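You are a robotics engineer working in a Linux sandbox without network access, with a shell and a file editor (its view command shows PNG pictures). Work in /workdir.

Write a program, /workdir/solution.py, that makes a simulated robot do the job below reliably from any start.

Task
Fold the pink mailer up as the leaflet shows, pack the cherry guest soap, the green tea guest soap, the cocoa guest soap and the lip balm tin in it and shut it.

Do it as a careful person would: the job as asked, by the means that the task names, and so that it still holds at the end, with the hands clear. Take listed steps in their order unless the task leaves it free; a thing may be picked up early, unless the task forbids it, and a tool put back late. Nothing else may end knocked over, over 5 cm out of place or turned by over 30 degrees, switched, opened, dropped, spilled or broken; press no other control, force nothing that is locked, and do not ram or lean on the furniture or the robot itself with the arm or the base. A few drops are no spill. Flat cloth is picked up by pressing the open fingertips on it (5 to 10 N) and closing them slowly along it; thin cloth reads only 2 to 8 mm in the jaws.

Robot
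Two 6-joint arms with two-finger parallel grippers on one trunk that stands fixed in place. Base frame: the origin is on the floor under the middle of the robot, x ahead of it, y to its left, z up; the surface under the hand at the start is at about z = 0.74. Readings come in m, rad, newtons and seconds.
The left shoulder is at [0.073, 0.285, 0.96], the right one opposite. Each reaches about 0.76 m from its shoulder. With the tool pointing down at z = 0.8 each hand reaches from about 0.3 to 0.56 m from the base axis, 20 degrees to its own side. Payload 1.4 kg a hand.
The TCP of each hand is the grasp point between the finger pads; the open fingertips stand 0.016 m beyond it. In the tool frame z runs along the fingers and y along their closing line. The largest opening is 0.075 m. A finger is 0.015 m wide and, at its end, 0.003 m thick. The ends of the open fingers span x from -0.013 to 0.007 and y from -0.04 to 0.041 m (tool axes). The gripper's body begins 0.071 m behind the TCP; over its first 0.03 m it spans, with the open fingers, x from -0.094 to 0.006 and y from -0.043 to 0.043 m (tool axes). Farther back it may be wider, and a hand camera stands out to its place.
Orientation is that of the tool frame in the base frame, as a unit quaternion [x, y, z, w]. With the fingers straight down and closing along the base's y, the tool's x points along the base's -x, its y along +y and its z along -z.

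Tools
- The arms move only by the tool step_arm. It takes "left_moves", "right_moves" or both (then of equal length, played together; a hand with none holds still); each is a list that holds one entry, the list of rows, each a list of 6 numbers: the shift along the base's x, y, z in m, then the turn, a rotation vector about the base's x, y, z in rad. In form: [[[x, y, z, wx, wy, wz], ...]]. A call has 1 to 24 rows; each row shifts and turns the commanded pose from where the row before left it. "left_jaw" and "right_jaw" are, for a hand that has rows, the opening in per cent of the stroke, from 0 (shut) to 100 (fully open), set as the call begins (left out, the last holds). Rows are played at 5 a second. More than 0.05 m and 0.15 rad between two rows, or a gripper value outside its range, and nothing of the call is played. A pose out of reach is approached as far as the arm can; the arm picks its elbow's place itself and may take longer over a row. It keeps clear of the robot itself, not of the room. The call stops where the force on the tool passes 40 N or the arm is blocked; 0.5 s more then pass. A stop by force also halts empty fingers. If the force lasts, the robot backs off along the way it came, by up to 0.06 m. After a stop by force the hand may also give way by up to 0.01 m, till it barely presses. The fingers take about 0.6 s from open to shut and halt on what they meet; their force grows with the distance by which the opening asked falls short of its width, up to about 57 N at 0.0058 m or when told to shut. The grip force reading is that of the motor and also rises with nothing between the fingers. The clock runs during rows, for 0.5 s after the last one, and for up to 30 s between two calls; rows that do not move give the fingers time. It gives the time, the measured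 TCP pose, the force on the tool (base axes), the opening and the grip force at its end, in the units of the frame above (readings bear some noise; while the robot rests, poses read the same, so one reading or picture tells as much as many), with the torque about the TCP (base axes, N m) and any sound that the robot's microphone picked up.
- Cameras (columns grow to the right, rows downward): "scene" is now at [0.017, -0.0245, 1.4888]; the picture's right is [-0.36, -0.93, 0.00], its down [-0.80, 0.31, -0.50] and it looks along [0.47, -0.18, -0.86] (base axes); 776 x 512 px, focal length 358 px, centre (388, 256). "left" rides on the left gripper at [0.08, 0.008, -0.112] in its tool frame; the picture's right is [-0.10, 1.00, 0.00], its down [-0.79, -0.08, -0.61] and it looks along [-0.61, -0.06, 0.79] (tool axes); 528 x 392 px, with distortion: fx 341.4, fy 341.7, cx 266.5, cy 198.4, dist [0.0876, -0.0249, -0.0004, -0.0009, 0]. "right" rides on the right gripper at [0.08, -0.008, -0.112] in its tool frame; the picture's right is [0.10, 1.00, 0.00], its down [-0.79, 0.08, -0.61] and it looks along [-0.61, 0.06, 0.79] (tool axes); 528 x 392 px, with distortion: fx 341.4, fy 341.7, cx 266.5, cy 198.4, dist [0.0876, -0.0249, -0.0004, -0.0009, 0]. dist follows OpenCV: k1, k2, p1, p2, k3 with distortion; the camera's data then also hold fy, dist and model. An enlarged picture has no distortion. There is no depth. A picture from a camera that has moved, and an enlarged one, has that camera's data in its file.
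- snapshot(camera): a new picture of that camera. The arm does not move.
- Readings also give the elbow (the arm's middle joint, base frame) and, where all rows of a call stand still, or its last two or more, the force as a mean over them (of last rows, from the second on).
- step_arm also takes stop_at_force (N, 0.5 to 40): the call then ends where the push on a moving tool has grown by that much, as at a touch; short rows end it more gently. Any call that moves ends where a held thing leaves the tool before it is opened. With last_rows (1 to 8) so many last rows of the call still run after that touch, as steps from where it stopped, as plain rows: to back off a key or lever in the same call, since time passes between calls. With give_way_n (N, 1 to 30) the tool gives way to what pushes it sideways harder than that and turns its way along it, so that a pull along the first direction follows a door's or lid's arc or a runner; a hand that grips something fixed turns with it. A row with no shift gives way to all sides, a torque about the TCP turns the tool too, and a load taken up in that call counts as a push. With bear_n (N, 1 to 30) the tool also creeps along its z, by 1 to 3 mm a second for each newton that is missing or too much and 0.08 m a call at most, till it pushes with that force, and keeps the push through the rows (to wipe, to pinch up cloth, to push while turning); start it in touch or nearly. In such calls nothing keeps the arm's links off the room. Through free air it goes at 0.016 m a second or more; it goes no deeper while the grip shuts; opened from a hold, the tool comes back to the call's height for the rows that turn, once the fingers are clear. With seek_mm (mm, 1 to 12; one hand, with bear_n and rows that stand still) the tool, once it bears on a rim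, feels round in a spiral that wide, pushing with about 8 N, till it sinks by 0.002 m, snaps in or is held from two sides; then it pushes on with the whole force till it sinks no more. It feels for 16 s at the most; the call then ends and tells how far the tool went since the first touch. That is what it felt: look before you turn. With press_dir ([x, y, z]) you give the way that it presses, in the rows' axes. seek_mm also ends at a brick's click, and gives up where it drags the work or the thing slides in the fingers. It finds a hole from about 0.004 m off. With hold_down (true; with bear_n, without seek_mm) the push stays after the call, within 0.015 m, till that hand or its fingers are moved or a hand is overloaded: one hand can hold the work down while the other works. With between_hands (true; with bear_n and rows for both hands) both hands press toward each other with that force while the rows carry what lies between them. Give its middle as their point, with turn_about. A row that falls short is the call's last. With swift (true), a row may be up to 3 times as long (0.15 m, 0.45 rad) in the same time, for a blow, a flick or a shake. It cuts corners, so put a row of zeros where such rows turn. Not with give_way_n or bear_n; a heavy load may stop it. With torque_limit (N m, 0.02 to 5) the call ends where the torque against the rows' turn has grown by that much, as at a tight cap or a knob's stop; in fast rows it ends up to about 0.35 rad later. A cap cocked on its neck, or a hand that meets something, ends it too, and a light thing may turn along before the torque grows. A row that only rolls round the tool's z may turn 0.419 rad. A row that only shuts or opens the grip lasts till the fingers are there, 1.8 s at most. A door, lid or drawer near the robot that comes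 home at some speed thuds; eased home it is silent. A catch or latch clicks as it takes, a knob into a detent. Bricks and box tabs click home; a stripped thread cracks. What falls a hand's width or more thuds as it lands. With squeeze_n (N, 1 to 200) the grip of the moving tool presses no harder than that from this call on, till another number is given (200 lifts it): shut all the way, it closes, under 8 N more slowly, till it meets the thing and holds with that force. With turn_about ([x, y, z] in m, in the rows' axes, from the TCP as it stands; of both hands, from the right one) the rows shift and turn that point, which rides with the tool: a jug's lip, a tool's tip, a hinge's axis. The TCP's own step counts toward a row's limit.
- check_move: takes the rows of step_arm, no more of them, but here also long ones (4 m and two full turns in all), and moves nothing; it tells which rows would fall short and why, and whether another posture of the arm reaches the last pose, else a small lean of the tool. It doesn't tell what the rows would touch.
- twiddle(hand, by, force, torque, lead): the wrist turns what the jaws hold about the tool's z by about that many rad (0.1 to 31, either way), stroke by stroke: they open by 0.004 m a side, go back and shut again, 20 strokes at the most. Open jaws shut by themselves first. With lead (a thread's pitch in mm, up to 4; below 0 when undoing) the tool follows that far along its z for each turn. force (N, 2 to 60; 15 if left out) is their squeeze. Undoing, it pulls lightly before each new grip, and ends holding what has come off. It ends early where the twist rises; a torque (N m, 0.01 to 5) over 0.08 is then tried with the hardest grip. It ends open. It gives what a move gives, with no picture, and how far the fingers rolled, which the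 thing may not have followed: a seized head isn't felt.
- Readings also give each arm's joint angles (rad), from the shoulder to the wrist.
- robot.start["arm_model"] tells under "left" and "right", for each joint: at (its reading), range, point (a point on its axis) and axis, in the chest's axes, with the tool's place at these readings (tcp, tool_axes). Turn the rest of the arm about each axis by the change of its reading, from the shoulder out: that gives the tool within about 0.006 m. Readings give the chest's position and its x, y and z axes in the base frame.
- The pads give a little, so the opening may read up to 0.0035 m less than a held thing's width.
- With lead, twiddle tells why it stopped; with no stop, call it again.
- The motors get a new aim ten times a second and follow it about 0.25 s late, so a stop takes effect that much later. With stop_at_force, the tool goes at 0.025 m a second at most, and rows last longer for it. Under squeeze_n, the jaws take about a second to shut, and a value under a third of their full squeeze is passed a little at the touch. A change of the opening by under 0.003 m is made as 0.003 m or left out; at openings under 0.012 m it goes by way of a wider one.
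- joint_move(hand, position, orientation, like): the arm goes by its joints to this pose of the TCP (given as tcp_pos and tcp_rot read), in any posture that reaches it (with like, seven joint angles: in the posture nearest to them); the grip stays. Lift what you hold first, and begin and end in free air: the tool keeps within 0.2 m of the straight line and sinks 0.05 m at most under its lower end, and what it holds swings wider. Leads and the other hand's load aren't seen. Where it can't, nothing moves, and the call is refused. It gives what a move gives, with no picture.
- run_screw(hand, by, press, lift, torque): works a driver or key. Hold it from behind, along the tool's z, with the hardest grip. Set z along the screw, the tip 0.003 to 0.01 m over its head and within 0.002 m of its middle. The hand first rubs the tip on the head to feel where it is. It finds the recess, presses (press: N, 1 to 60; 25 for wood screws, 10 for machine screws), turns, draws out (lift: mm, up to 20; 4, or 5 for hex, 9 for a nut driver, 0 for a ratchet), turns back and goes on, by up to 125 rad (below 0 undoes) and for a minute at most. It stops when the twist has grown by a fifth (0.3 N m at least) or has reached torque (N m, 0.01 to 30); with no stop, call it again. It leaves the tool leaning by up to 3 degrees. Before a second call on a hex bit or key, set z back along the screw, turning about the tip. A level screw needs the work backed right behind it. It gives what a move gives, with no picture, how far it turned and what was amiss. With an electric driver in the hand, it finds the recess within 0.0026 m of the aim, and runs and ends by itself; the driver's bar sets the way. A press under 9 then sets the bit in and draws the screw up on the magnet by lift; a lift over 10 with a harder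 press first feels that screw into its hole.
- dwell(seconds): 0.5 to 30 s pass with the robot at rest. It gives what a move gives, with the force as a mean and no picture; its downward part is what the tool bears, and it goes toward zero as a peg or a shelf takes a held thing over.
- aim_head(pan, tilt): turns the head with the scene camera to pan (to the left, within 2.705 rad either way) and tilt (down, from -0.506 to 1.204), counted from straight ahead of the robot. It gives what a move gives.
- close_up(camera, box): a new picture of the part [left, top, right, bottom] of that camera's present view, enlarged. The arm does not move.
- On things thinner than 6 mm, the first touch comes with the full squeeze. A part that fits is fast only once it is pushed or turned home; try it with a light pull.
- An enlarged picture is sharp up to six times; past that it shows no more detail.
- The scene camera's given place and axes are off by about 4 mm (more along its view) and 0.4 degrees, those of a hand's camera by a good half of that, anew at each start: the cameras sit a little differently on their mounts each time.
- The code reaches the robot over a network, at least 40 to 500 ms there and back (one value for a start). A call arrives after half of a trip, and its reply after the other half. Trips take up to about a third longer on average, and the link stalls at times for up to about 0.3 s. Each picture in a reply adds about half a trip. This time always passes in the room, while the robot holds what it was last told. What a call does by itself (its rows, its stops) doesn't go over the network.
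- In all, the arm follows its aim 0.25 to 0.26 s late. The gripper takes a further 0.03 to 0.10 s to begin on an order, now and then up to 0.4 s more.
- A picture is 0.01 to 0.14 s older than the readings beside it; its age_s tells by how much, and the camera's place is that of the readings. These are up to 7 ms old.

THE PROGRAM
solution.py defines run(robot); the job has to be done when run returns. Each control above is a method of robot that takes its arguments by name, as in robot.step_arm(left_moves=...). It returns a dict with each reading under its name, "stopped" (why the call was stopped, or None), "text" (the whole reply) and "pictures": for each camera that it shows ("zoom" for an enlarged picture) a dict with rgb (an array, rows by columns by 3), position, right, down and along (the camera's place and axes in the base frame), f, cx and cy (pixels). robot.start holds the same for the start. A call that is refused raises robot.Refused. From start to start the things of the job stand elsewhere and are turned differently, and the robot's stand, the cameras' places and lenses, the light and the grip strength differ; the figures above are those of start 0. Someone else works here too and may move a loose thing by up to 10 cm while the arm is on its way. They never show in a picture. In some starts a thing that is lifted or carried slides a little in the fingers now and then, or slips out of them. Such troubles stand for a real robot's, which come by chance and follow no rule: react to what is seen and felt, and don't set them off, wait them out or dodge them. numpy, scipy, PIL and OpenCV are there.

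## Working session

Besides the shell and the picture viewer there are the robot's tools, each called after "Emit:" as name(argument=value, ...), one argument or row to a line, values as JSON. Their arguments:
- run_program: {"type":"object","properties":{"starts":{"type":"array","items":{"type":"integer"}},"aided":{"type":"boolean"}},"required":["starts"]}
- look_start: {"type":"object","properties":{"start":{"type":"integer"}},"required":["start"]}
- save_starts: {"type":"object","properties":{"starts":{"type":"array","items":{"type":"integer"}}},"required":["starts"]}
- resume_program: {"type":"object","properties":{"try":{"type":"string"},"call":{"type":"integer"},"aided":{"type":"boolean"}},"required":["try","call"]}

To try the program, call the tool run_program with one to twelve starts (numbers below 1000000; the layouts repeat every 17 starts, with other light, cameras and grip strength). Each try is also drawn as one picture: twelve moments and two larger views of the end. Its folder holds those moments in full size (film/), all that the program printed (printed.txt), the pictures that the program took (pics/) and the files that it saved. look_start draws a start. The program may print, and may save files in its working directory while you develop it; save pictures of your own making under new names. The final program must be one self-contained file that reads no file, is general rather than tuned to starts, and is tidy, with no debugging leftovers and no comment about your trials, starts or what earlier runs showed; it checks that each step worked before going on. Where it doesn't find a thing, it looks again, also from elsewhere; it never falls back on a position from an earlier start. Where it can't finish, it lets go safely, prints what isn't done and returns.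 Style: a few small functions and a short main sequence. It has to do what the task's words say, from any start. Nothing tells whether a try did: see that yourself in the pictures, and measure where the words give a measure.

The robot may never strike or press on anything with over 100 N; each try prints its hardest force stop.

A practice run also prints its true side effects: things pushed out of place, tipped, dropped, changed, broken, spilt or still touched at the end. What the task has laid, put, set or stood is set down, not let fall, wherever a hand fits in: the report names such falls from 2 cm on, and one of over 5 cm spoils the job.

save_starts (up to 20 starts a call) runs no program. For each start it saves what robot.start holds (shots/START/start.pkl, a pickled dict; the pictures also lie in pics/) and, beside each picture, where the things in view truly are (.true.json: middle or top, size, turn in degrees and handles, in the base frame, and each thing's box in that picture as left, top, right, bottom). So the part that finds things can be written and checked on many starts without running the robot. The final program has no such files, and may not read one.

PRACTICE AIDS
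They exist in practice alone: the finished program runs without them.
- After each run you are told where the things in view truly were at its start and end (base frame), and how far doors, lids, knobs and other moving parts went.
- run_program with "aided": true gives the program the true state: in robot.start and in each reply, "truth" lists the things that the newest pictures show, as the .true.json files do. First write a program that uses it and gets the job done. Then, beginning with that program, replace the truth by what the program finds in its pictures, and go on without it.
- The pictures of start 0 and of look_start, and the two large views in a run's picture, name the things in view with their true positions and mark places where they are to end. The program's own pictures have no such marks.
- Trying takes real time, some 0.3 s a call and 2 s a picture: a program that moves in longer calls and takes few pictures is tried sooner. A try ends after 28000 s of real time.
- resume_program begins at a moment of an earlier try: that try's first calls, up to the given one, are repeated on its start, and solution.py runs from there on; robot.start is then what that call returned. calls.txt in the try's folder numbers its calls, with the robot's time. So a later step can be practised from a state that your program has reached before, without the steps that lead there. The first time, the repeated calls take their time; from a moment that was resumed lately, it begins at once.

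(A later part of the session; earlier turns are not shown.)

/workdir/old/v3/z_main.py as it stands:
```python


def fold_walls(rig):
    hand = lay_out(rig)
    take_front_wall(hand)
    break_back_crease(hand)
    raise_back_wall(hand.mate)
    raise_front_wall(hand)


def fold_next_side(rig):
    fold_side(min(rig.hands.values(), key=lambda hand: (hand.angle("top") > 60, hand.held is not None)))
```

```bash
cd /workdir; cat src/d_eye.py src/f_sight.py
```

```text
class Shape:
    """A thing made of flat convex parts: their planes, which of these show its colour, and points along their edges."""

    def __init__(self, outlines, height, creases=None):
        self.planes, self.coloured, rows = [], [], []
        for k, outline in enumerate(outlines):
            planes = prism(outline, 0, height, 0.2)
            folds = [(abs(planes @ [*at, 0, 1]) < 2) & (abs(planes[:, :3] @ axis) < 0.01)
                     for at, axis in creases[k]] if creases else [True]
            self.planes.append(planes)
            self.coloured.append(np.any(folds, 0) | (planes[:, 2] != 0))
            corners = hull(outline, 0.2)
            for a, b in zip(corners, np.roll(corners, -1, 0)):
                count = int(norm(b - a) / (7 if creases else 3)) + 1
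                rows += [(k, *a + (b - a) * (i + 0.5) / count, z, *unit(b - a), 0) for i in range(count) for z in (0, height)]
        rows = np.array(rows)
        self.owner, self.points, self.tangents = rows[:, 0].astype(int), rows[:, 1:4], rows[:, 4:]

    def edges(self, parts):
        R = parts[self.owner, :3, :3]
        return np.einsum("nij,nj->ni", R, self.points) + parts[self.owner, :3, 3], np.einsum("nij,nj->ni", R, self.tangents)

    def cast(self, parts, rays):
        """For rays from the origin: how many times their length they go to meet the thing, and whether it shows its colour."""
        depth, coloured = np.full(len(rays), np.inf), np.zeros(len(rays), bool)
        for planes, faces, T in zip(self.planes, self.coloured, parts):
            planes = np.float32(planes @ inv(T))
            slope = planes[:, :3] @ np.float32(rays.T) + 1e-9
            t = -planes[:, 3:] / slope
            entry = np.where(slope < 0, t, 0)
            near = entry.max(0)
            hit = (near < np.where(slope > 0, t, np.inf).min(0)) & (near < depth)
            depth[hit], coloured[hit] = near[hit], faces[entry[:, hit].argmax(0)]
        return depth, coloured


MAILER = Shape([panel[3] for panel in PANELS.values()], CARD,
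               [[(at, axis) for other, (parent, at, axis, _) in PANELS.items() if parent and name in (other, parent)]
                for name in PANELS])


def panels(M, angles):
    return np.array(list(frames(M, angles).values()))


def camera_pose(picture):
    u, _, vt = np.linalg.svd(np.array([picture["right"], picture["down"], picture["along"]], float).T)
    return pose(np.array(picture["position"]) * 1000, u @ vt)


class View:
    """A picture without distortion, its camera's place C, its colours, and where the robot is not in the way."""

    def __init__(self, picture, C, balls):
        self.picture, self.C, self.balls = picture, C, balls
        self.f, self.centre = picture["f"], np.array([picture["cx"], picture["cy"]])
        logs = np.log(cv2.GaussianBlur(np.float32(picture["rgb"]), (0, 0), 0.8) + 10)
        red, blue = logs[..., 0] - logs[..., 1], logs[..., 2] - logs[..., 1]
        wood = (red > 0.08) & (red < 0.45) & (blue < -0.2) & (red + blue > -0.3)
        usual = np.median(np.r_[np.c_[red[wood], blue[wood], logs[..., 1][wood]][::17], [(0.21, -0.35, 5)]], 0)
        self.red, self.blue, self.light = red - float(usual[0] - 0.21), blue - float(usual[1] + 0.35), logs[..., 1] - float(usual[2])
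        self.pink = ramp(self.red + self.blue, -0.05, 0.29) * ramp(self.red - self.blue, -0.05, 0.05)
        self.wood = np.float32((abs(self.red - 0.23) < 0.12) & (self.blue < -0.23) & (abs(self.red + self.blue + 0.14) < 0.13))
        dark = np.uint8((self.light < -0.45) & (self.red < 0.16) & (self.red + self.blue < 0.15))
        size = int(4 * self.f * C[2, 2] / (TABLE - C[2, 3])) + 3
        dark, hidden = cv2.morphologyEx(dark, cv2.MORPH_OPEN, np.ones((size, size))), np.zeros_like(dark)
        for centre, radius in zip(apply(inv(C), balls[:, :3]), balls[:, 3]):
            if centre[2] > radius + 0.5 * norm(centre[:2]):
                cv2.circle(hidden, np.int32(self.pixels(centre)), int(self.f * radius * norm(centre) / centre[2] ** 2), 1, -1)
        self.free, self.clear = (np.float32(1 - cv2.dilate(mask, np.ones((7, 7)))) for mask in (hidden, hidden | dark))

    def pixels(self, points):
        return points[..., :2] / np.maximum(points[..., 2:], 1) * self.f + self.centre

    def sample(self, image, points):
        """The image's values where these points (rows by columns, in the camera's frame) show; zero outside."""
        return cv2.remap(image, np.float32(self.pixels(points) - 0.5), None, cv2.INTER_LINEAR)

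    def cover(self, M, angles):
        """The part of the picture that the mailer covers."""
        mask = np.zeros(self.pink.shape, np.uint8)
        for name, T in frames(inv(self.C) @ M, angles).items():
            corners = apply(T, [(*corner, CARD / 2) for corner in PANELS[name][3]])
            if corners[:, 2].min() > 20:
                cv2.fillPoly(mask, [np.int32(self.pixels(corners))], 1)
        return mask

    def match(self, shape, image, parts, reach):
        """Looks for the edges of the thing's colour near where they should be, with the parts given in the camera's frame.
        Returns the edge points found, the planes of sight through their finds, and how many should have been seen."""
        points, along = shape.edges(parts)
        mask = self.clear if shape is MAILER else self.free
        seen = np.flatnonzero(self.sample(mask, points[None])[0] > 0.99)
        across = unit(np.cross(points[seen], along[seen]))
        (near, left), (far, right) = (shape.cast(parts, points[seen] + s * across) for s in (-0.4, 0.4))
        keep = (left != right) & (np.minimum(near, far) > 1 - 5 / norm(points[seen]))
        seen, across = seen[keep], (across * np.where(left, 1, -1)[:, None])[keep]
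        if len(seen) < 10:
            return seen[:0], across[:0], 0
        s = np.arange(-30, 31) * max(reach / 20, 0.5 * np.median(points[seen, 2]) / self.f, 0.3)
        line = points[seen, None] + across[:, None] * s[:, None]
        values, clear, s = self.sample(image, line), self.sample(mask, line) > 0.99, s[3:-3]
        fall = (values[:, :-6] - values[:, 6:]) * (clear[:, :-6] & clear[:, 6:])
        best = np.argmax(fall * np.exp(-0.5 * (s / reach) ** 2), 1)
        peak = fall[np.arange(len(best)), best]
        weight = np.maximum(fall - 0.5 * peak[:, None], 1e-9) * (abs(np.arange(len(s)) - best[:, None]) < 6)
        offset = weight @ s / weight.sum(1)
        good = (peak > 0.4) & (abs(offset) < 2 * reach)
        sight = unit(np.cross(points[seen] + across * offset[:, None], along[seen]))
        return seen[good], sight[good], len(seen)


def fit(shape, views, images, place, spread, reaches):
    """The numbers x for which the thing's parts, at place(x), lie on the edges in the pictures; x is expected within spread.
    Also returns the covariance of x, how many edge points fit, and their share of those that should be seen."""
    x, spread = np.zeros(len(spread)), np.array(spread, float)
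    for reach in reaches:
        found = [view.match(shape, image, inv(view.C) @ place(x), reach) for view, image in zip(views, images)]

        def misfit(x):
            points = shape.edges(place(x))[0]
            return np.concatenate([(apply(inv(view.C), points[k]) * sight).sum(1) for view, (k, sight, _) in zip(views, found)])

        r, step = misfit(x), 0 * x
        J = np.array([(misfit(x + d) - r) / d.sum() for d in np.diag(spread / 1000)]).T
        for softness in (2, 1, 0.5, 0.35, 0.3):
            weighted = J.T / (1 + ((r + J @ step) / (reach * softness)) ** 2) / reach ** 2
            covariance = np.linalg.inv(weighted @ J + np.diag(spread ** -2))
            step = -covariance @ (weighted @ r + x / spread ** 2)
        x += step
    count = (abs(r + J @ step) < 0.75 * reaches[-1]).sum()
    return x, covariance, count, count / max(sum(f[2] for f in found), 1)


def seek(score, M, reach, turn, step, turn_step):
    """The place along the table near M with the best score, by grids that grow finer."""
    for _ in range(3):
        shifts = np.arange(-(reach // step), reach // step + 1) * step
        places = M @ slide(*grid(shifts, shifts, np.arange(-(turn // turn_step), turn // turn_step + 1) * turn_step).T)
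        scores = np.concatenate([score(np.float32(places[i:i + 2000])) for i in range(0, len(places), 2000)])
        M, reach, turn, step, turn_step = places[scores.argmax()], step, min(turn, turn_step), step / 2.5, turn_step / 2.5
    return M, scores.max()


def seek_mailer(views, M, angles, reach, turn):
    """The place near M where the mailer covers what is pink and leaves the wood around it bare."""
    marks = []
    for view in views:
        rays = apply(inv(view.C) @ M, grid(np.arange(-190, 380, 22), np.arange(-286, 287, 22), [0]))
        depth = MAILER.cast(inv(view.C) @ panels(M, angles), rays)[0]
        marks.append((apply(inv(M) @ view.C, rays * np.minimum(depth, 1)[:, None]), np.where(depth < 2, 1, -1),
                      (np.float32(view.pink > 0.7) * (view.red < 0.5) - view.wood) * view.clear))
    return seek(lambda places: sum(view.sample(image, apply(inv(view.C) @ places, points)) @ signs
                                   for view, (points, signs, image) in zip(views, marks)), M, reach, turn, 25, 10)


# Spread of an arm's errors: six joint offsets, the camera's mount, the shift and the tilt of the arm's foot.
ERRORS = np.array([0.02, 0.01, 0.015, 0.045, 0.045, 0.045, 2.5, 2.5, 2.5, 0.004, 0.004, 0.004, 9, 9, 6, 0.008, 0.008])


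def look(rig, hand=None, around=None):
    """A new view: all that a hand's camera sees, or the scene camera's picture, or its part around these points."""
    camera = hand.name if hand else "scene"
    first = rig.robot.start["pictures"][camera]
    size = np.array(first["rgb"].shape[1::-1])
    low, high = np.zeros(2), size
    if around is not None:
        points = apply(inv(rig.scene), around)
        pixels, rim = points[:, :2] / points[:, 2:] * first["f"] + [first["cx"], first["cy"]], 70 * first["f"] / points[:, 2].mean()
        low, high = np.clip(pixels.min(0) - rim, 0, size - 80), np.clip(pixels.max(0) + rim, 80, size)
    picture = rig.robot.close_up(camera=camera, box=[int(k) for k in (*low, *high)])["pictures"]["zoom"]
    if hand:
        hand.q = joints(camera, camera_pose(picture) @ inv(hand.mount))
    return View(picture, hand.camera() if hand else rig.scene, np.concatenate([h.body() for h in rig.hands.values()]))


def overview(rig):
    return look(rig, around=MAILER.edges(panels(rig.M, rig.angles))[0])


def viewpoints(hand, targets, distance):
    """Joint angles with plenty of room from which the hand's camera sees one of the targets above its fingers."""
    sight = ANY_WAY @ hand.mount[:3, :3] @ [0, -0.2, 0.98]
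    ways, sight = ANY_WAY[sight[:, 2] < -0.6], sight[sight[:, 2] < -0.6]
    q = hand.solve(pose(np.array(targets)[:, None] - distance * sight - ways @ hand.mount[:3, 3], ways)).reshape(-1, 6)
    q = q[((q > LOW + 0.25) & (q < HIGH - 0.25)).all(1)]
    return q[(hand.room(q, 75, {}, touching=False) > [0, 45, 90, 45, 50]).all(1) & (hand.balls(q, 75)[..., 0].max(1) < 560)]


def unlike(q, start, count):
    """So many of these joint angles, as unlike each other as can be, in a short order from start."""
    chosen = [start]
    for _ in range(min(count, len(q))):
        chosen.append(q[norm((q[:, None] - chosen) * [1, 1, 1, 1, 1.3, 0.7]).min(1).argmax()])
    order = [chosen.pop(0)]
    while chosen:
        order.append(chosen.pop(abs(np.array(chosen) - order[-1]).max(1).argmin()))
    return order[1:]


def view_from(hand, target, distance=360, avoid=()):
    """Takes the hand's camera to a near place from which the other arm does not hide the target, and looks."""
    q = viewpoints(hand, [target], distance)
    require(len(q), f"the {hand.name} hand finds no place to look from")
    line, others = hand.camera(q)[:, None, :3, 3] - target, hand.mate.body()
    along = np.clip(((others[:, :3] - target) * line).sum(-1) / distance ** 2, 0.25, 1)
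    hidden = ramp((norm(target + along[..., None] * line - others[:, :3]) - others[:, 3]).min(1), 90, 0)
    cost = 3 * hidden + 0.4 * abs(q - hand.q).max(1) - line[:, 0, 2] / distance + sum(3 * ramp(norm(q - a), 1.5, 0) for a in avoid)
    hand.travel(q[cost.argmin()])
    hand.idle = True
    return look(hand.rig, hand)


def place_camera(view, M, spread, sure):
    """Where a camera truly is as seen from the flat mailer at M, with the covariance; nothing if the view is poor."""
    near = M if sure else seek_mailer([view], M, {}, 50, 10)[0]
    x, covariance, count, share = fit(MAILER, [view], [view.pink], lambda x: panels(view.C @ inv(view.C @ nudge(x)) @ near, {}),
                                      np.repeat(spread, 3), (24, 16, 10, 6, 3, 2, 2)[2 * sure:])
    return (inv(near) @ view.C @ nudge(x), covariance) if count > 70 and share > 0.55 else ()


def fit_errors(rig, sights):
    """Sets the arms' errors and the mailer's place so that they explain where the hands' cameras were found."""
    hands = list(rig.hands.values())

    def misfit(x):
        M, errors, out = rig.M @ slide(*x[34:]), dict(zip(hands, x[:34].reshape(2, 17) * ERRORS)), [x[:34], x[34:] / 50]
        for hand, q, found, covariance in sights:
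            weight = np.linalg.cholesky(np.linalg.inv(covariance + np.diag([0.7] * 3 + [0.0012] * 3) ** 2)).T
            out.append(weight @ gap(np.eye(4), inv(M @ found) @ hand.camera(q, errors[hand])))
        return np.concatenate(out)

    x = np.r_[hands[0].errors / ERRORS, hands[1].errors / ERRORS, ZERO]
    result = least_squares(misfit, x, loss="soft_l1", f_scale=3, max_nfev=12, ftol=1e-3)
    rig.M = rig.M @ slide(*result.x[34:])
    hands[0].errors, hands[1].errors = result.x[:34].reshape(2, 17) * ERRORS
    return np.sqrt(np.mean(result.fun[37:] ** 2))


def calibrate(rig, hand, sights):
    """Shows the flat mailer to a hand's camera from many sides, and then the table beside it. Returns the pictures."""
    side, shots = SIDE[hand.name] * Y, []
    for targets, count in ((apply(rig.M, [ZERO, 80 * X, 70 * side]), 8), ([rig.M[:3, 3] + 60 * X + 300 * side], 2)):
        for q in unlike(viewpoints(hand, targets, 360), hand.q, count):
            hand.travel(q)
            view = look(rig, hand)
            shots.append((hand, hand.q, view.picture, view.balls))
            if found := place_camera(view, rig.M, (20, 0.07), False):
                sights.append((hand, hand.q, *found))
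                fit_errors(rig, sights)
    hand.park()
    return shots


def survey(rig):
    """Finds the flat mailer, measures the errors of the arms and of the scene camera on it, and maps the table."""
    hands, sights = list(rig.hands.values()), []
    views = [look(rig, hand) for hand in hands]
    for hand in hands:
        hand.errors = np.zeros(17)
        hand.park()
    rig.M = seek_mailer(views + [look(rig)], rig.M, {}, 250, 60)[0]
    before = overview(rig)
    shots = calibrate(rig, hands[0], sights) + calibrate(rig, hands[1], sights)
    after = overview(rig)
    for _ in range(2):
        sights = [(hand, q, *found) for hand, q, picture, balls in shots
                  if (found := place_camera(View(picture, hand.camera(q), balls), rig.M, (20, 0.07), True))]
        require(all(sum(s[0] is hand for s in sights) > 4 for hand in hands), "the mailer is not seen well")
        misfit = fit_errors(rig, sights)
    require(misfit < 2.5, "the views of the mailer do not agree")
    found = [place_camera(view, rig.M, (12, 0.012), False) for view in (before, after)]
    require(all(found) and norm(gap(inv(found[0][0]), inv(found[1][0]))[:3]) < 5, "the mailer does not lie where it lay")
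    rig.scene = rig.M @ found[1][0]
    views = [View(picture, hand.camera(q), balls) for hand, q, picture, balls in shots] + [look(rig)]
    for view in views:
        rig.ground.add(view, rig.M)
    rig.ground.settle()
    return views


def track(rig, views, loose={}):
    """Brings the mailer's place and angles up to date; loose names creases that may be far off, and by how much."""
    names, tries = list(PANELS)[1:], []
    weights = [(2 * v.pink - 1) * v.clear * (norm(v.C[:3, 3] - rig.M[:3, 3]) / v.f) ** 2 for v in views]
    for wide in (False, True):
        M, angles = seek_mailer(views, rig.M, rig.angles, 125, 30)[0] if wide else rig.M, dict(rig.angles)
        for name, doubt in loose.items():
            angles[name] = max(angles.get(name, 0) + np.linspace(-2, 2, 21) * doubt, key=lambda a: sum(
                (v.cover(M, {**angles, name: a}) * w).sum() for v, w in zip(views, weights)) - 80 * ((a - angles.get(name, 0)) / doubt) ** 2)
        first = np.array([angles.get(name, 0.0) for name in names])
        spread = [6 if name in loose else 2.5 if abs(a) > 5 else 0.7 for name, a in zip(names, first)]
        x, _, count, share = fit(MAILER, views, [v.pink for v in views],
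                                 lambda x: panels(M @ slide(*x[:3]), dict(zip(names, first + x[3:]))),
                                 [8, 8, 3, *spread], (14, 9, 6, 4, 3, 3))
        tries.append((count, share, M @ slide(*x[:3]), dict(zip(names, first + x[3:]))))
        if share > 0.6:
            break
    count, share, M, angles = max(tries, key=lambda t: t[0])
    if count > 50 and share > 0.35:
        rig.M, rig.angles = M, angles
    return count > 50 and share > 0.35


def inspect(hand, **loose):
    """Has a good look at the mailer with this free hand and the scene camera; again from elsewhere if need be."""
    rig, tried = hand.rig, []
    for _ in range(3):
        view = view_from(hand, apply(rig.M, [10, 30 * SIDE[hand.name], 40]), avoid=tried)
        if track(rig, [view, overview(rig)], {hand.own(name): doubt for name, doubt in loose.items()}):
            return
        tried.append(hand.q)
    raise Trouble("the mailer is not found")


def arrive(hand, k):
    """Takes the hand to a key in free air, and makes sure there that the mailer still stands where it stood."""
    rig = hand.rig
    for _ in range(3):
        hand.travel(hand.posture(k.T), k.jaw)
        before = rig.M
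        if not track(rig, [look(rig, hand), overview(rig)]):
            inspect(hand)
        elif norm(gap(before, rig.M) * [1, 1, 1, 150, 150, 150]) < 10:
            return
    raise Trouble("the mailer does not stay in its place")
```

```bash
cd /workdir; cat src/g_moves.py src/h_walls.py
```

```text
# Corners of the two shut fingers, and the ways in which a hand may press down with them.
FINGERS = np.array([(x, side * y, z) for z, back, y in ((0, -6, 3), (-10, -14, 4), (-20, -23, 5.5), (-30, -31, 7), (-42, -41, 11),
                                                        (-55, -52, 15), (-70, -75, 20)) for x in (back, 6) for side in (1, -1)])
PALM = np.array([6.0, 0, -87])
PRESSING = ANY_WAY[ANY_WAY[:, 2, 2] < -0.63][::2]


def under(hand, names, spot, push, off=0, **state):
    """Every way to lay the shut fingers against the outer face of a panel (and those level with it), with a cost for each."""
    T = hand.panel(names[0], **state)
    ways = T[:3, :3].T @ ANY_WAY
    points = [*spot, 0] + FINGERS @ ways.transpose(0, 2, 1)
    sides = [PRISMS.get("left_" + name, PRISMS.get(name))[:8] for name in names]
    within = np.min([(points[..., :2] @ planes[:, :2].T + planes[:, 3]).max(-1) for planes in sides], 0) < 2
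    depth = np.where(within, points[..., 2], 0).max(1) + off
    k = key(apply(T, [*spot, 0] - np.outer(depth, Z)), ANY_WAY, push * T[:3, 2], **state)
    return k, np.where(ways[:, 2, 2] > -0.72, depth / 40, 99)


def sweep(hand, stages, most=180, **options):
    """One key of each stage, so that the hand has room all along and turns little, and by most degrees at a time."""
    ways, total, last = None, None, None
    for k, cost in stages:
        q = hand.posture(k.T)
        some = np.flatnonzero((np.minimum(q - LOW, HIGH - q).min(1) > 0.08) & (cost < 99))
        require(len(some), f"the {hand.name} hand does not reach there")
        q, R = q[some], k.T[some, :3, :3].reshape(-1, 9)
        cost = cost[some] + worry(hand.room(q, k.jaw, k.state, **options))
        if ways is None:
            ways, total = some[:, None], cost
        else:
            steps = 1.5 * ((q * q).sum(1)[:, None] + (last[0] ** 2).sum(1) - 2 * q @ last[0].T) + total
            steps += 50 * (R @ last[1].T < 1 + 2 * np.cos(np.radians(most)))
            ways, total = np.c_[ways[steps.argmin(1)], some], cost + steps.min(1)
        last = q, R
    return [k._replace(T=k.T[i]) for (k, _), i in zip(stages, ways[total.argmin()])]


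def push_round(hand, name, table, seconds, follower="lid"):
    """Folds a small flap by pushing from behind, holds it so that the crease sets, and goes back the same way.
    The table has rows of its angle, the spot on it, the force, the distance from it, and the angle of a crease that gives way."""
    table = np.array(table, float)
    table = np.insert(table, range(1, len(table)), (table[1:] + table[:-1]) / 2, 0)
    stages = [under(hand, [name], spot, push, off, **{name: angle, follower: other}) for angle, *spot, push, off, other in table]
    keys = sweep(hand, [(backed(stages[0][0], 35), stages[0][1]), *stages], 23)
    arrive(hand, keys[0])
    hand.do(*keys[1:], step=20, rest=5 * seconds)
    require(norm(hand.push()) < 9, f"the {hand.own(name)} does not fold")
    hand.do(*map(backed, keys[-2:4:-1]), backed(keys[5], 30, 35))
    hand.expect(**{name: 0.56 * table[-1, 0]})


def touch_down(hand, k):
    """Sets the fingertips down gently, from just above the key."""
    hand.do(backed(k, up=9), keep=0.5)
    hand.do(k._replace(force=-4 * Z), step=4, turn=0.02)


def pinch(spot, heading, flip):
    """Poses in the flat drawing that hold the card by its faces, the fingers pointing along heading."""
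    along = turns(2, np.radians(heading)) @ X
    across = np.multiply.outer(flip, Z)
    return pose(np.insert(np.float64(spot), 2, CARD / 2, -1), np.stack([np.cross(across, along), across, along], -1))


def carry(hand, force=ZERO, torque=ZERO, point=ZERO, **state):
    """The key in which the hand has its panel when the creases stand so."""
    return Key(hand.panel(hand.held, **state) @ hand.grip, np.asarray(force, float), point, np.asarray(torque, float), 3, state)


def note_grip(hand, name, **state):
    """Checks that the fingers are shut on the card, and notes where they have it."""
    require(0.8 < hand.opening < 4.5, f"the {hand.name} hand does not hold the {name} panel")
    T = inv(hand.panel(name, **state)) @ hand.place()
    hand.held, hand.grip = name, pinch(T[:2, 3], azimuth(T[:3, 2]), np.sign(T[2, 1]))
    return hand.grip


def take(hand, name, grips, states=({},), cost=0):
    """Takes a standing panel by its faces, with that one of the grips that leaves most room in all the states."""
    keys = [Key(hand.panel(name, **state) @ grips, ZERO, ZERO, ZERO, 3, state) for state in states]
    keys = hand.choose([backed(keys[0], 48)._replace(jaw=45), *keys], cost, skip=[name, PANELS[name][0]])[0]
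    arrive(hand, keys[0])
    hand.do(keys[1], step=20)
    hand.go(jaw=0, rest=2, squeeze_n=200)
    note_grip(hand, name, **states[0])


def best_place(rig, jobs, effort=0.3):
    """Where on the table the mailer leaves the hands most room for these (hand, key) jobs and can be slid to; and the cost."""
    x, y, yaw = rig.M[0, 3], rig.M[1, 3], azimuth(rig.M[:3, 0])
    moves = grid(np.arange(-120, 200, 15), np.arange(-120, 121, 15), np.arange(-42, 43, 6))
    moves = moves[(abs(x + moves[:, 0] - 410) < 100) & (abs(yaw + moves[:, 2]) < 46) | ~moves.any(1)]
    cost = 0.006 * norm(moves * [1, 1, 2.5]) + effort * moves.any(1)
    rim = MAILER.edges(panels(np.eye(4), rig.angles))[0][::7]
    now = rig.ground.gap(apply(rig.M, rim)).min()
    for part in (0.33, 0.67, 1):
        places = pose(TABLE * Z) @ slide(*([x, y, yaw] + part * moves).T)
        cost += 0.4 * np.maximum(min(22, now + 12 * (part == 1)) - rig.ground.gap(apply(places, rim)).min(1), 0)
    cost += 0.4 * np.maximum(rig.ground.edge + 15 - apply(places, [(-64, 100, 0), (-64, -100, 0)])[..., 0].min(1), 0)
    places, cost = places[cost.argsort()[:1500]], np.sort(cost)[:1500]
    for hand in dict(jobs):
        keys = [k for h, k in jobs if h is hand]
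        mates = [(hand.mate.posture(carry(hand.mate).T, places), 3)] if hand.mate.held else ()
        rooms = [hand.room(hand.posture(k.T, places), k.jaw, mates=mates) for k in keys]
        cost += worry(np.min(rooms, 0))
        tips = apply(places @ hand.mirror, [k.T[:3, 3] for k in keys])
        cost += 0.4 * np.where(tips[..., 2] < TABLE + 5, np.maximum(rig.ground.edge + 20 - tips[..., 0], 0), 0).max(1)
    return places[cost.argmin()], cost.min()


def drag(rig, goal):
    """Draws the flat mailer toward the goal, with a fingertip of each hand pressed on it; it follows about half the way."""
    hands, keys = list(rig.hands.values()), {}
    for hand in hands:
        k = key((30, 125, 2), PRESSING, -4 * Z)
        there = k._replace(T=hand.local(goal) @ k.T)
        keys[hand] = hand.choose([k, there], 4 * abs(PRESSING[:, 1, 2] + 0.2), mates=())[0][0]
    for hand in hands:
        arrive(hand, backed(keys[hand], up=30))
    for hand in hands:
        touch_down(hand, keys[hand])
    for hand, k in keys.items():
        keys[hand] = k._replace(T=hand.place(), force=k.force + 2 * unit(apply(hand.local(goal), k.T[:3, 3]) - k.T[:3, 3]))
    rig.play({hand: [hand.command(k, M) for M in between(rig.M, goal, 8)] for hand, k in keys.items()}, rest=1)
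    rig.M = between(rig.M, goal, 2)[0]
    for hand in hands:
        hand.withdraw(up=40)
    if not track(rig, [*(look(rig, hand) for hand in hands), overview(rig)]):
        inspect(hands[0])


def press_down(hand, **options):
    hand.bear(carry(hand, -12 * Z, point=0.6 * PALM * (hand.held == "base")), **options)


def shift(hand, goal):
    """Slides the mailer by the wall that the hand holds."""
    if not np.allclose(goal, hand.rig.M):
        hand.go(*[hand.command(carry(hand, -2 * Z), M) for M in between(hand.rig.M, goal, 6)], step=18)
        hand.rig.M = goal


def tipped(hand, **state):
    """The key in which the hand has the box tipped toward its own side."""
    if hand.held == "base":
        return carry(hand, -5 * Z, -200 * X, 0.6 * PALM, roll=-13)
    return carry(hand, 0.5 * Z, -50 * X, roll=-18, lift=45, **state)


def hold_box(hand, jobs, **loose):
    """Has the hand slide the box that it holds to the best place for the other hand's jobs, and press it down there."""
    shift(hand, best_place(hand.rig, jobs(hand.mate))[0])
    press_down(hand)
    inspect(hand.mate, **loose)
    hand.grip = hand.place() if hand.held == "base" else note_grip(hand, hand.held)


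# A finger gets under the flat front wall so: it butts against the edge with one corner of its tip, then rolls over onto
# the other corner and leans, which wedges the edge up. The floor then swings up while the other hand pins the back wall.
EDGE, LEAD, TRAIL, BUTT = np.array([(-127, 50, 0), (-6, -37.5, 0), (6, -37.5, 0), (6.3, 0, -2)])
SWUNG = dict(swing=72, back=72, front=-3)


def prying(yaw, roll, lean):
    return rot(Y, -lean) @ rot(X, -roll) @ tool(yaw - 90)


def butt_keys(more=0):
    return [key(EDGE + [u, 0, z], prying(8, 0, 9), force, LEAD, jaw=75)
            for u, z, force in ((-14, 25, ZERO), (-14, 8, ZERO), (-11, -1, -(3 + more) * Z), (0, -1, BUTT + more * (X - Z)))]


def wedge_keys(corner):
    return [key(corner, prying(*way), part * BUTT, TRAIL, jaw=75) for *way, part in ((8, 20, 9, 1), (-3, 28, 34, 1), (0, 28, 40, 0.8))]


def swing_keys():
    return [key(apply(frames(np.eye(4), dict(swing=b, front=f))["front"], EDGE + [0, 4, 1]), prying(0, 25, lean),
                rot(Y, b) @ [push, 0, 1.3], [0, -jaw / 2, -depth], jaw=jaw, swing=b, back=b, front=f)
            for b, f, depth, lean, jaw, push in ((8, 3, 8, 40, 75, 3), (16, 5, 12, 40, 75, 3), (30, 8, 25, 40, 75, 2),
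                                                 (44, 8, 38, 38, 25, 1), (44, 8, 38, 38, 3, 0))]


def entry_keys():
    return [butt_keys()[3], wedge_keys(EDGE + 12 * Y)[2], *swing_keys()[1:4]]


def held_key(hand, **state):
    return Key(hand.panel("front", **state) @ pinch((-96, 41), -23, 1), ZERO, ZERO, ZERO, 3, {})


def front_jobs(hand):
    return [(hand, k) for k in (*entry_keys(), held_key(hand, **SWUNG), held_key(hand, front=48), held_key(hand, front=90))] + \
           [(hand.mate, key(p, tilt(0, *way))) for p, way in (((98, -40, 3), (8, 32)), ((140, 105, 65), (5, 55)))]


def lay_out(rig):
    """Slides the flat mailer to where a hand gets under its front wall best; returns that hand."""
    for _ in range(8):
        cost, goal, hand = min(((*best_place(rig, front_jobs(hand), 1.0)[::-1], hand) for hand in rig.hands.values()), key=lambda c: c[0])
        if np.allclose(goal, rig.M):
            break
        drag(rig, goal)
    return hand


def pin_back_wall(hand):
    mate, spots = hand.mate, np.array([(98, v, 2) for v in (-30, -10, 10)])
    k = key(np.repeat(spots, len(PRESSING), 0), np.tile(PRESSING, (3, 1, 1)), [-3, 0, -15])
    k = hand.choose([k, k._replace(state=SWUNG)], np.repeat([0, 0.5, 1], len(PRESSING)),
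                    mates=[(mate.posture(e.T), e.jaw) for e in (*entry_keys(), held_key(mate, **SWUNG))])[0][0]
    arrive(hand, backed(k, up=30))
    touch_down(hand, k)
    hand.bear(k._replace(T=hand.place(), force=-14 * Z), step=8, turn=0.06)


def butt(hand):
    """Slides a fingertip along the table against the front edge; pressing harder if it hops onto the card."""
    for more in (1, 2.5, 4):
        hover, low, down, against = butt_keys(more)
        arrive(hand, hover)
        hand.do(low, keep=0.5)
        hand.do(down, step=5, turn=0.03)
        hand.do(against, step=6, turn=0.04)
        if apply(hand.place(), LEAD)[0] < EDGE[0] + 16:
            return
        hand.withdraw(up=25)
    raise Trouble("the finger does not catch the front edge")


def take_front_wall(hand):
    hand.park()
    pin_back_wall(hand.mate)
    butt(hand)
    hand.do(*wedge_keys(apply(hand.place(), TRAIL)), turn=0.11)
    *swing, narrow, shut = swing_keys()
    hand.do(*swing, step=20)
    hand.do(narrow, jaw=25, step=20)
    hand.do(shut, jaw=0, rest=2, squeeze_n=200)
    hand.expect(swing=47, back=47, front=6)
    note_grip(hand, "front")


def break_back_crease(hand):
    """Swings the floor further up while the other hand pins the back wall, then lays it down with the front wall half up."""
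    hand.do(*[carry(hand, rot(Y, b) @ [1, 0, 1], swing=b, front=SWUNG["front"]) for b in (60, SWUNG["swing"])], step=20, rest=10)
    hand.expect(**SWUNG)
    hand.mate.withdraw(back=70)
    hand.mate.park()
    hand.do(*[carry(hand, -Z, 150 * Y, swing=b, front=f) for b, f in ((55, 8), (35, 22), (15, 38))])
    hand.do(carry(hand, -4 * Z, 200 * Y, swing=0, front=48), step=15)
    hand.expect(swing=0, back=26, front=48)


def behind_lid(hand, care, *stages):
    """Keys that push the lid from behind, for stages of a spot on it, a force, a distance and a state. The first is in free air.
    Care tells how much it matters that the fingers touch with their tips."""
    stages = [under(hand, ["lid", "wing"], spot, push, off, lid=1.5 * push, **state) for spot, push, off, state in stages]
    return sweep(hand, [(k, care * cost ** 2) for k, cost in [(backed(stages[0][0], 70), stages[0][1]), *stages]], 30)


def lid_jobs(hand):
    return [(hand, key(p, tilt(0, *way))) for p, way in (((165, 90, 75), (-8, 78)), ((112, 76, 90), (-15, 65)), ((60, 66, 90), (-18, 45)))] + \
           [(hand.mate, k) for k in (carry(hand.mate), tipped(hand.mate, front=38), carry(hand.mate, front=90))]


def raise_front_wall(hand):
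    hand.bearing = None
    hand.do(*[carry(hand, -4 * Z, 250 * Y, front=f) for f in (60, 76, 91)])
    hand.expect(front=90)
    hand.do(carry(hand, -2 * Z))


def raise_back_wall(hand):
    """Gets behind the lid while the other hand tips the box, overfolds the back wall and waits for its crease to set.
    The front wall stands at first, so that its crease keeps the floor down, and then leans out of the lid's way."""
    rig, mate = hand.rig, hand.mate
    hold_box(mate, lid_jobs, back=15)
    first = hand.angle("back")
    outside, beneath, *keys, returning, clear = behind_lid(
        hand, 10, ((176, 90), 0, 18, dict(roll=18, lift=24, swing=9, back=min(first, 20))),
        *((spot, push, off, dict(back=max(back, first + 18), front=front)) for spot, push, off, back, front in (
            ((176, 88), 0.5, 0, 42, 90), ((176, 84), 1, 0, 62, 90), ((170, 78), 1.5, 0, 80, 90), ((162, 70), 2, 0, 100, 90),
            ((156, 66), 2.5, 0, 120, 70), ((152, 62), 3, 0, 142, 50), ((160, 80), 0, 10, 110, 50), ((170, 100), 0, 25, 84, 50))))
    arrive(hand, backed(outside, 15))
    mate.bear(tipped(mate, front=38))
    hand.do(outside, beneath)
    mate.do(carry(mate, -3 * Z), step=15)
    raise_front_wall(mate)
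    press_down(mate)
    hand.expect(back=max(first, 34))
    track(rig, [look(rig, hand), overview(rig)], {"back": 10})
    for k in keys:
        mate.bearing = mate.command(carry(mate, -11 * Z, front=k.state["front"]))
        hand.do(k, keep=0.6 * (k is keys[0]), step=20, rest=30 * (k is keys[-1]))
    hand.do(returning, clear)
    hand.expect(back=70, lid=0, front=50)
    inspect(hand, back=30)
    require(hand.angle("back") > 55, "the back wall does not stay up")
```

```bash
cd /workdir; cat src/i_sides.py src/j_goods.py src/k_lid.py src/z_main.py
```

```text
FRONT_GRIPS = grid([-100], [30, 45], [-45, -35, -25, -15], [1, -1])
FRONT_GRIPS = pinch(FRONT_GRIPS[:, :2], *FRONT_GRIPS[:, 2:].T)
PROP = key((-35, 100, 65), tilt(0, 54), ZERO, PALM, jaw=50)


def flap_keys():
    """The shut fingers slide in under the side flap, stand its outer wall up, and climb to its inner wall."""
    return [key((u, v, z), tilt(0, pitch, lean), [0, -push, 0]) for u, v, z, pitch, lean, push in (
        (-15, 252, 42, 8, 52, 0), (-15, 195, 32, 8, 52, 0), (-15, 168, 32, 10, 52, 1), (-12, 146, 41, 12, 55, 1.5),
        (-5, 128, 54, 20, 57, 1.5), (5, 106, 53, 28, 48, 2), (12, 110, 100, 42, 12, 1))]


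def straddle(u, v, z, jaw, pitch=50, lean=0, force=ZERO):
    """Fingers on either side of the side wall, the inner fingertip at u, v, z."""
    return key((u, v, z), tilt(0, pitch, lean), force, [0, -jaw / 2, 0], jaw=jaw)


def roll_keys():
    return [straddle(u, v, z, 75, 48, 0, [0, -inward, -down]) for u, v, z, inward, down in (
        (20, 92, 103, 3, 1), (20, 73, 90, 2, 3), (20, 62, 80, 1, 4), (20, 54, 65, 0, 3), (40, 54, 52, 0, 2))]


def close_keys():
    return [straddle(42, v, z, jaw) for v, z, jaw in ((60, 38, 66), (64, 31, 56), (70, 26, 44), (77, 23, 33), (95, 22, 8))]


def prop_jobs(hand):
    return [(hand, PROP), (hand, key((75, 144, 26), tilt(0, 0, 50))), (hand.mate, carry(hand.mate)),
            (hand.mate, key((120, 110, 100), tilt(0, 5, 45)))]


def side_jobs(hand):
    keys = [*flap_keys()[:2], *flap_keys()[3::2], roll_keys()[0], roll_keys()[3], close_keys()[-1]]
    return [(hand, k) for k in keys] + [(hand.mate, k) for k in (carry(hand.mate), tipped(hand.mate))]


def fold_ear(hand, name, end):
    """Pushes an ear round and beyond, so that it stays square. A back wall that is not held gives way meanwhile."""
    first, back = hand.angle(name), hand.angle("back")
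    give = end > 0 and hand.mate.held == "front"
    push_round(hand, name, [(angle, end * (64 + height), 99.8 + out, push, off, back + give * more)
                            for angle, height, out, push, off, more in (
        (first, 26, 44, 0, 9, 0), (first + 20, 25, 44, 2, 0, 5), (max(55, first + 30), 24, 44, 2, 0, 8),
        (max(85, first + 40), 24, 44, 2, 0, 6), (122, 20, 44, 1.5, 0, -3), (156, 18, 42, 1.5, 0, -13))], 3, "back")


def fold_ears(hand):
    for name, end in (("front_ear", -1), ("back_ear", 1)):
        if hand.angle(name) < 79:
            fold_ear(hand, name, end)


def keep_hold(hand):
    """The hand has clamped a side of the box, and holds it from now on."""
    hand.held, hand.grip = "base", hand.place()
    press_down(hand)


def stand_lid(hand):
    """Pushes the lid until the back wall is seen to stand just short of square; returns the key that leads away from it."""
    rig = hand.rig
    inspect(hand, back=10)
    outside, behind, upright, clear = behind_lid(
        hand, 2, ((200, 100), 0, 12, {}), ((215, 92), 0.8, 0, dict(back=85)), ((215, 106), 0, 25, dict(back=86)))
    arrive(hand, outside)
    hand.do(behind, upright, step=20, rest=1)
    hand.expect(back=84, lid=3)
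    for _ in range(6):
        track(rig, [look(rig, hand), overview(rig)], {"back": 5})
        short = 88 - hand.angle("back")
        if abs(short) < 1.3:
            break
        hand.do(upright._replace(T=about([64, 0, 0], rot(-Y, short)) @ hand.place(), force=ZERO), keep=1, step=6, rest=1)
    return clear


def prop_walls(hand):
    """Holds front and back wall square with one hand: its palm keeps the front ear down, and its fingers clamp the back ear
    while the other hand pushes the lid upright."""
    mate = hand.mate
    arrive(hand, backed(PROP, up=70))
    hand.do(backed(PROP, up=10), step=20)
    hand.do(backed(PROP, up=4), keep=1, step=8)
    hand.bear(PROP._replace(force=-14 * Z), step=8, turn=0.05)
    hand.go(jaw=5.5, rest=3)
    mate.withdraw(jaw=30, back=55)
    clear = stand_lid(mate)
    hand.go(jaw=0, rest=4, squeeze_n=200)
    mate.do(clear)
    hand.expect(lid=1, front=90, back_ear=90, front_ear=90)
    inspect(mate, back=8)
    require(1 < hand.opening < 5 and 84 < hand.angle("back") < 91, "the walls do not stand square")
    keep_hold(hand)


def raise_flap(hand):
    """The other hand tips the box so that the fingers get under the side flap."""
    mate, (outside, beneath, *keys) = hand.mate, flap_keys()
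    arrive(hand, backed(outside, up=15))
    mate.bear(tipped(mate))
    hand.do(outside, beneath)
    press_down(mate, step=15)
    for k in keys:
        hand.do(k, step=15)
    hand.do(straddle(12, 111, 102, 75, 45, 5), jaw=75)
    hand.expect(outer=84, top=3, inner=3)
    track(hand.rig, [look(hand.rig, hand), overview(hand.rig)], {hand.own("outer"): 25})
    require(hand.angle("outer") > 60, f"the {hand.name} flap does not come up")


def roll_over(hand):
    """Rolls the inner wall over the ears and down, and squeezes the double wall just shut."""
    for k, keep in zip(roll_keys(), (0, 0, 0, 0.5, 0.7)):
        hand.do(k, keep=keep, step=10)
    require(hand.place()[2, 3] < 70, f"the {hand.name} inner wall does not roll over")
    *keys, last = close_keys()
    for k in keys:
        hand.do(k, keep=1, jaw=k.jaw, step=8)
    hand.do(last, keep=0.5, jaw=last.jaw, step=6, rest=4, squeeze_n=200)
    require(8.4 < hand.opening < 11, f"the {hand.name} wall does not close")


def lock(hand):
    """The palm presses on the top of the double wall until the tabs click into their slots, and then all the way home."""
    rig, T = hand.rig, hand.place()
    q, rig.heard = hand.posture(about(T[:3, 3], rot(Y, -2)) @ T), ""

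    def press(down, up, **options):
        lever = np.cross(hand.tip()[:3, :3] @ -PALM, up * Z)
        hand.go(hand.leaning(q, (up - down) * Z, PALM, lever, 0.24), step=4, turn=0.03, rest=2, **options)

    for load in ((15, 3), (25, 6), (35, 10), (42, 15), (10, 0)):
        if "click" not in rig.heard:
            press(*load)
    require("click" in rig.heard, f"the tabs of the {hand.name} wall do not click in")
    press(24, 0, jaw=15)
    hand.go(q)
    hand.expect(outer=90, top=88, inner=92, front_ear=90, back_ear=90, front=88, back=88)


def fold_side(hand):
    """Folds one side while the other hand holds the box; then this hand holds it."""
    hold_box(hand.mate, side_jobs)
    fold_ears(hand)
    raise_flap(hand)
    roll_over(hand)
    lock(hand)
    hand.go(jaw=0, rest=2, squeeze_n=200)
    keep_hold(hand)
    hand.mate.withdraw(jaw=40, up=75)


# The goods: their place on the box's floor, and their colour and its spread as red, blue and light of a view.
TIN = "lip balm tin"
SLOTS = {"cherry soap": (24, 52), "green tea soap": (24, 0), "cocoa soap": (24, -52), TIN: (-31, 0)}
COLOURS = {"cherry soap": [(0.47, 0.14, -0.1), (0.11, 0.15, 0.8)], "green tea soap": [(-0.14, -0.51, 0.1), (0.25, 0.25, 0.9)],
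           "cocoa soap": [(0.34, -0.21, -0.6), (0.13, 0.1, 0.55)], TIN: [(0.76, 0.22, -0.6), (0.3, 0.22, 0.6)]}
BAND = [(0.06, -0.05, 0.3), (0.14, 0.14, 0.65)]
BOARD, THICK = 8, 18
PLAN = grid(np.arange(150, 800, 2.5), np.arange(-750, 750, 2.5), [TABLE + THICK]).reshape(260, 600, 3)


def likeness(view, colour):
    d = sum(((image - middle) / spread) ** 2 for image, middle, spread in zip((view.red, view.blue, view.light), *colour))
    return 1 / (1 + d * d)


def stencils(name, yaw):
    """Weights around a thing's middle, seen from above, for its own colour and for that of a soap's band."""
    u, v, _ = abs(grid(np.arange(-20, 21), np.arange(-20, 21), [0]).reshape(41, 41, 3) * 2.5 @ rot(Z, yaw)).transpose(2, 0, 1)
    r = np.hypot(u, v) - 16 if name == TIN else np.maximum(u - 31, v - 21)
    inside = ramp(r, 1.2, -1.2)
    ring, own, band = (np.float32(m / m.sum()) for m in (ramp(r, 2, 5) * (r < 11), inside * ramp(u, 12, 15), inside * ramp(u, 15, 12)))
    return [np.float32(inside / inside.sum()) - 2 * ring] if name == TIN else [own - ring, band - 0.7 * ring - 0.5 * own]


def spot(name, views, level):
    """Where the pictures show this thing best, if it lies so high above the table: the middle of its underside, and a score."""
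    sums = np.zeros((3, *PLAN.shape[:2]), np.float32)
    for view in views:
        points = apply(inv(view.C), PLAN + level * Z)
        weight = view.sample(view.free, points) * (points[..., 2] > 60) * (view.f * (view.C[2, 3] - TABLE) / norm(points) ** 2) ** 2
        sums += weight * [view.sample(image, points) for image in (likeness(view, COLOURS[name]), likeness(view, BAND), view.free)]
    images, yaws = sums[:2] / (sums[2] + 0.01), [0] if name == TIN else range(0, 180, 6)
    scores = np.array([[cv2.filter2D(image, -1, k) for image, k in zip(images, stencils(name, yaw))] for yaw in yaws])
    scores = 1.5 * scores[:, 0] if name == TIN else scores.min(1) + 0.3 * scores.max(1)
    k, i, j = np.unravel_index(scores.argmax(), scores.shape)
    return pose(PLAN[i, j] + (level - THICK) * Z, rot(Z, yaws[k])), scores.max()


def in_box(rig, T):
    return (abs((inv(rig.M) @ T)[:2, 3]) < [55, 88]).all()


def sight(rig, name, view):
    """Notes the thing's place if the view shows it: on its board, on the bare table or in the box."""
    T, score = spot(name, [view], BOARD)
    around = apply(inv(view.C) @ T, [[rot(Z, a) @ [37, 0, -4] for a in range(0, 360, 20)]])
    level = CARD if in_box(rig, T) else 0 if view.sample(view.wood, around).mean() > 0.4 else BOARD
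    if level != BOARD:
        T, score = spot(name, [view], level)
    if score > 0.42:
        rig.goods[name] = T
    return score > 0.42


def find(rig, name):
    """Looks for the thing where it was seen last, then all over the table."""
    last, tried = rig.goods[name][:3, 3], []
    for target in (last, last, *sorted(grid([330, 480], [-440, -220, 0, 220, 440], [TABLE]), key=lambda p: norm(p - last))):
        hand = rig.hands["left" if target[1] > rig.M[1, 3] / 2 else "right"]
        if sight(rig, name, view_from(hand, target, avoid=tried)):
            return
        tried = [hand.q]
    raise Trouble(f"the {name} is not found")


def pack_keys(hand, name):
    """Keys to hover before the thing, take it, lift it, hold it over its slot and lay it there; and their cost.
    The jaws close across a soap, and in the box along the row of soaps."""
    rig = hand.rig
    yaw, pitch, flip, lean = np.radians(grid(range(0, 360, 20 if name == TIN else 180), range(0, 41, 5), (0, 180), (-8, -4, 0, 4, 8)).T)
    grip = pose(5 * Z, turns(1, -pitch) @ turns(2, flip) @ DOWN)
    taken = Key(hand.local(rig.goods[name] @ pose(ZERO, turns(2, yaw)) @ grip), ZERO, ZERO, ZERO, 70, {})
    laid = Key(hand.local(rig.M @ pose([*SLOTS[name], CARD], turns(0, lean)) @ grip), ZERO, ZERO, ZERO, 50, {})
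    cost = 6 * abs(lean) + pitch + 0.3 * norm(hand.posture(backed(taken, 55).T) - hand.q)
    return hand.choose([backed(taken, 55), taken, backed(taken, up=85), backed(laid, up=90), laid], cost, mates=())[::2]


def pick(hand, name, width):
    """Takes and lifts the thing after a close look; returns the key that lays it in its slot as it is held."""
    for attempt in range(4):
        hover, taken, lifted, _, laid = pack_keys(hand, name)[0]
        if attempt and norm((hand.posture(hover.T) - hand.aim) * WEIGHTS) < 0.4:
            break
        hand.travel(hand.posture(hover.T), hover.jaw)
        require(attempt < 3 and sight(hand.rig, name, look(hand.rig, hand)), f"the {name} is not where it was")
    hand.do(backed(taken, 24), keep=0.5, step=20)
    hand.do(taken, keep=1, step=10)
    hand.go(jaw=0, rest=5, squeeze_n=15)
    require(abs(hand.opening - width) < 3.5, f"the {name} is not gripped")
    laid = laid._replace(T=laid.T @ pose((inv(taken.T) @ hand.place())[:3, 3] * [1, 0, 1]), jaw=None)
    hand.radii = np.where(AT_TIP, 30, RADII)
    hand.do(lifted, keep=1)
    return laid


def pack(rig, name):
    hand, width = min(rig.hands.values(), key=lambda hand: pack_keys(hand, name)[1]), 37 if name == TIN else 41.5
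    laid = pick(hand, name, width)
    arrive(hand, backed(laid, up=90))
    for up, keep in ((35, 0.5), (10, 1)):
        require(abs(hand.opening - width) < 5, f"the {name} has slipped out")
        hand.do(backed(laid, up=up), keep=keep, step=20)
    hand.do(laid._replace(force=-2 * Z), keep=1, step=5)
    hand.go(jaw=width + 9, rest=2)
    hand.radii, rig.goods[name] = RADII, rig.M @ pose([*SLOTS[name], CARD])
    hand.do(backed(laid, 100), keep=0.7)
    hand.idle = True
    if not sight(rig, name, look(rig, hand)):
        find(rig, name)
    require(in_box(rig, rig.goods[name]), f"the {name} is not in the box")


def pack_goods(rig):
    for name in SLOTS:
        if name not in rig.packed:
            find(rig, name)
            if not in_box(rig, rig.goods[name]):
                pack(rig, name)
            rig.packed.append(name)


TUCK_GRIPS = grid([283], [0, 25], range(170, 231, 10), [1, -1])
TUCK_GRIPS = pinch(TUCK_GRIPS[:, :2], *TUCK_GRIPS[:, 2:].T)
TUCK_FOLD = [dict(tuck=tuck, lid=lid) for tuck, lid in ((8, 0), (35, 2), (60, 3), (85, 3))]


def hold_tuck(hand, states):
    """Takes the tuck from above and presses the box down through the upright lid."""
    if hand.held != "tuck":
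        take(hand, "tuck", TUCK_GRIPS, states)
    hand.bear(carry(hand, -9 * Z, **states[0]))
    hand.expect(**states[0])


def fold_wing(hand):
    first = hand.angle("wing")
    push_round(hand, "wing", [(angle, 189, 91.4 + out, push, off, 0) for angle, out, push, off in (
        (first, 44, 0, 10), (first + 22, 44, 2.5, 0), (max(55, first + 30), 44, 2.5, 0), (max(88, first + 40), 44, 2.5, 0),
        (122, 42, 2, 0), (154, 40, 2, 0))], 4)
    inspect(hand, wing=20)
    require(hand.angle("wing") > 77, f"the {hand.name} wing does not stay in")


def fold_tuck(hand):
    """Bends the tuck forward and holds it so that its crease sets."""
    hand.bearing = None
    hand.do(*[carry(hand, [1.5, 0, -6], -130 * Y, 32 * Z, **state) for state in TUCK_FOLD[1:]], step=20, rest=12)
    hand.do(carry(hand, tuck=50, lid=0), step=20)
    hand.expect(tuck=50, lid=0)
    hand.withdraw(jaw=40, back=50)


def vee(lid, tuck, pitch, along, more, down):
    """One finger behind the lid and one on the tuck, this far along it: they squeeze the two to a wedge and carry it."""
    def way(angle):
        return rot(-Y, angle) @ Z

    top, out = np.array([64, 0, 64.8]) + 123.7 * way(lid), along * way(lid + tuck) + 1.5 * way(lid + tuck - 90)
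    across = way(90 + pitch)
    jaw = max((out @ way(lid + 90) + 1.5) / (across @ way(lid + 90)), out @ across + 1.5) + more
    return key(top + out - across * jaw / 2, tilt(-90, pitch), [-0.3 * down * (lid > 5), 0, -down], jaw=jaw, lid=lid, tuck=tuck)


def closing_keys():
    """The tuck is bent far back so that its edge passes inside the front wall, and let out again as the lid comes down."""
    return [vee(*row) for row in ((0, 52, 22, 40, 10, 0), (0, 90, 20, 38, 8, 2), (5, 120, 20, 38, 0, 2), (14, 145, 20, 36, 0, 3),
                                  (22, 163, 22, 34, 0, 4), (35, 163, 33, 34, 0, 5), (48, 160, 42, 34, 0, 4), (58, 140, 38, 32, 0, 3),
                                  (66, 125, 30, 26, 0, 3), (75, 112, 20, 22, 0, 3))]


def pressing_keys():
    return [key((u, 0, z), tilt(-90, 8), -down * Z, 30 * Y, jaw=60, lid=85, tuck=92)
            for u, z, down in ((-30, 95, 0), (-36, 80, 3), (-36, 66, 6), (-36, 66, 14))]


def shut_lid(hand):
    first, *keys = closing_keys()
    arrive(hand, backed(first, 22)._replace(jaw=42))
    hand.do(first, step=12, squeeze_n=200)
    for k in keys + pressing_keys():
        hand.do(k, jaw=k.jaw, step=12, rest=1)
    hand.expect(lid=88, tuck=90, wing=90)
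    hand.mate.expect(wing=90)
    hand.withdraw(up=70)
    inspect(hand, lid=20)
    require(hand.angle("lid") > 84, "the lid does not stay shut")


def lid_cost(hand):
    return worry(np.min([hand.room(hand.posture(k.T), k.jaw, mates=()) for k in closing_keys()], 0))


def end_jobs(hand):
    return [(hand, k) for k in (key((24, 20, 8), tilt(0, 30)), key((-31, 0, 8), tilt(0, 10)), *closing_keys()[::4],
                                *(Key(hand.panel("tuck", **state) @ pinch((283, 25), 200, 1), ZERO, ZERO, ZERO, 3, {}) for state in TUCK_FOLD[::3]))]


def close_box(rig):
    hands = list(rig.hands.values())
    for hand in hands:
        if hand.angle("wing") < 77:
            if hand.held:
                hand.withdraw(jaw=40, back=50)
                hand.idle = True
            hold_tuck(hand.mate, TUCK_FOLD)
            fold_wing(hand)
    if rig.angles.get("tuck", 0) < 35:
        hand = next((hand for hand in hands if hand.held), hands[0])
        hold_tuck(hand, TUCK_FOLD)
        hand.mate.park()
        fold_tuck(hand)
    hand = min(hands, key=lid_cost)
    hand.mate.park()
    shut_lid(hand)


def fold_box(rig):
    hand = lay_out(rig)
    take_front_wall(hand)
    break_back_crease(hand)
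    raise_back_wall(hand.mate)
    raise_front_wall(hand)
    hold_box(hand, prop_jobs, back=10)
    fold_ears(hand.mate)
    prop_walls(hand.mate)
    fold_side(hand)
    fold_side(hand.mate)
    hand.mate.withdraw(jaw=40, up=75)
```

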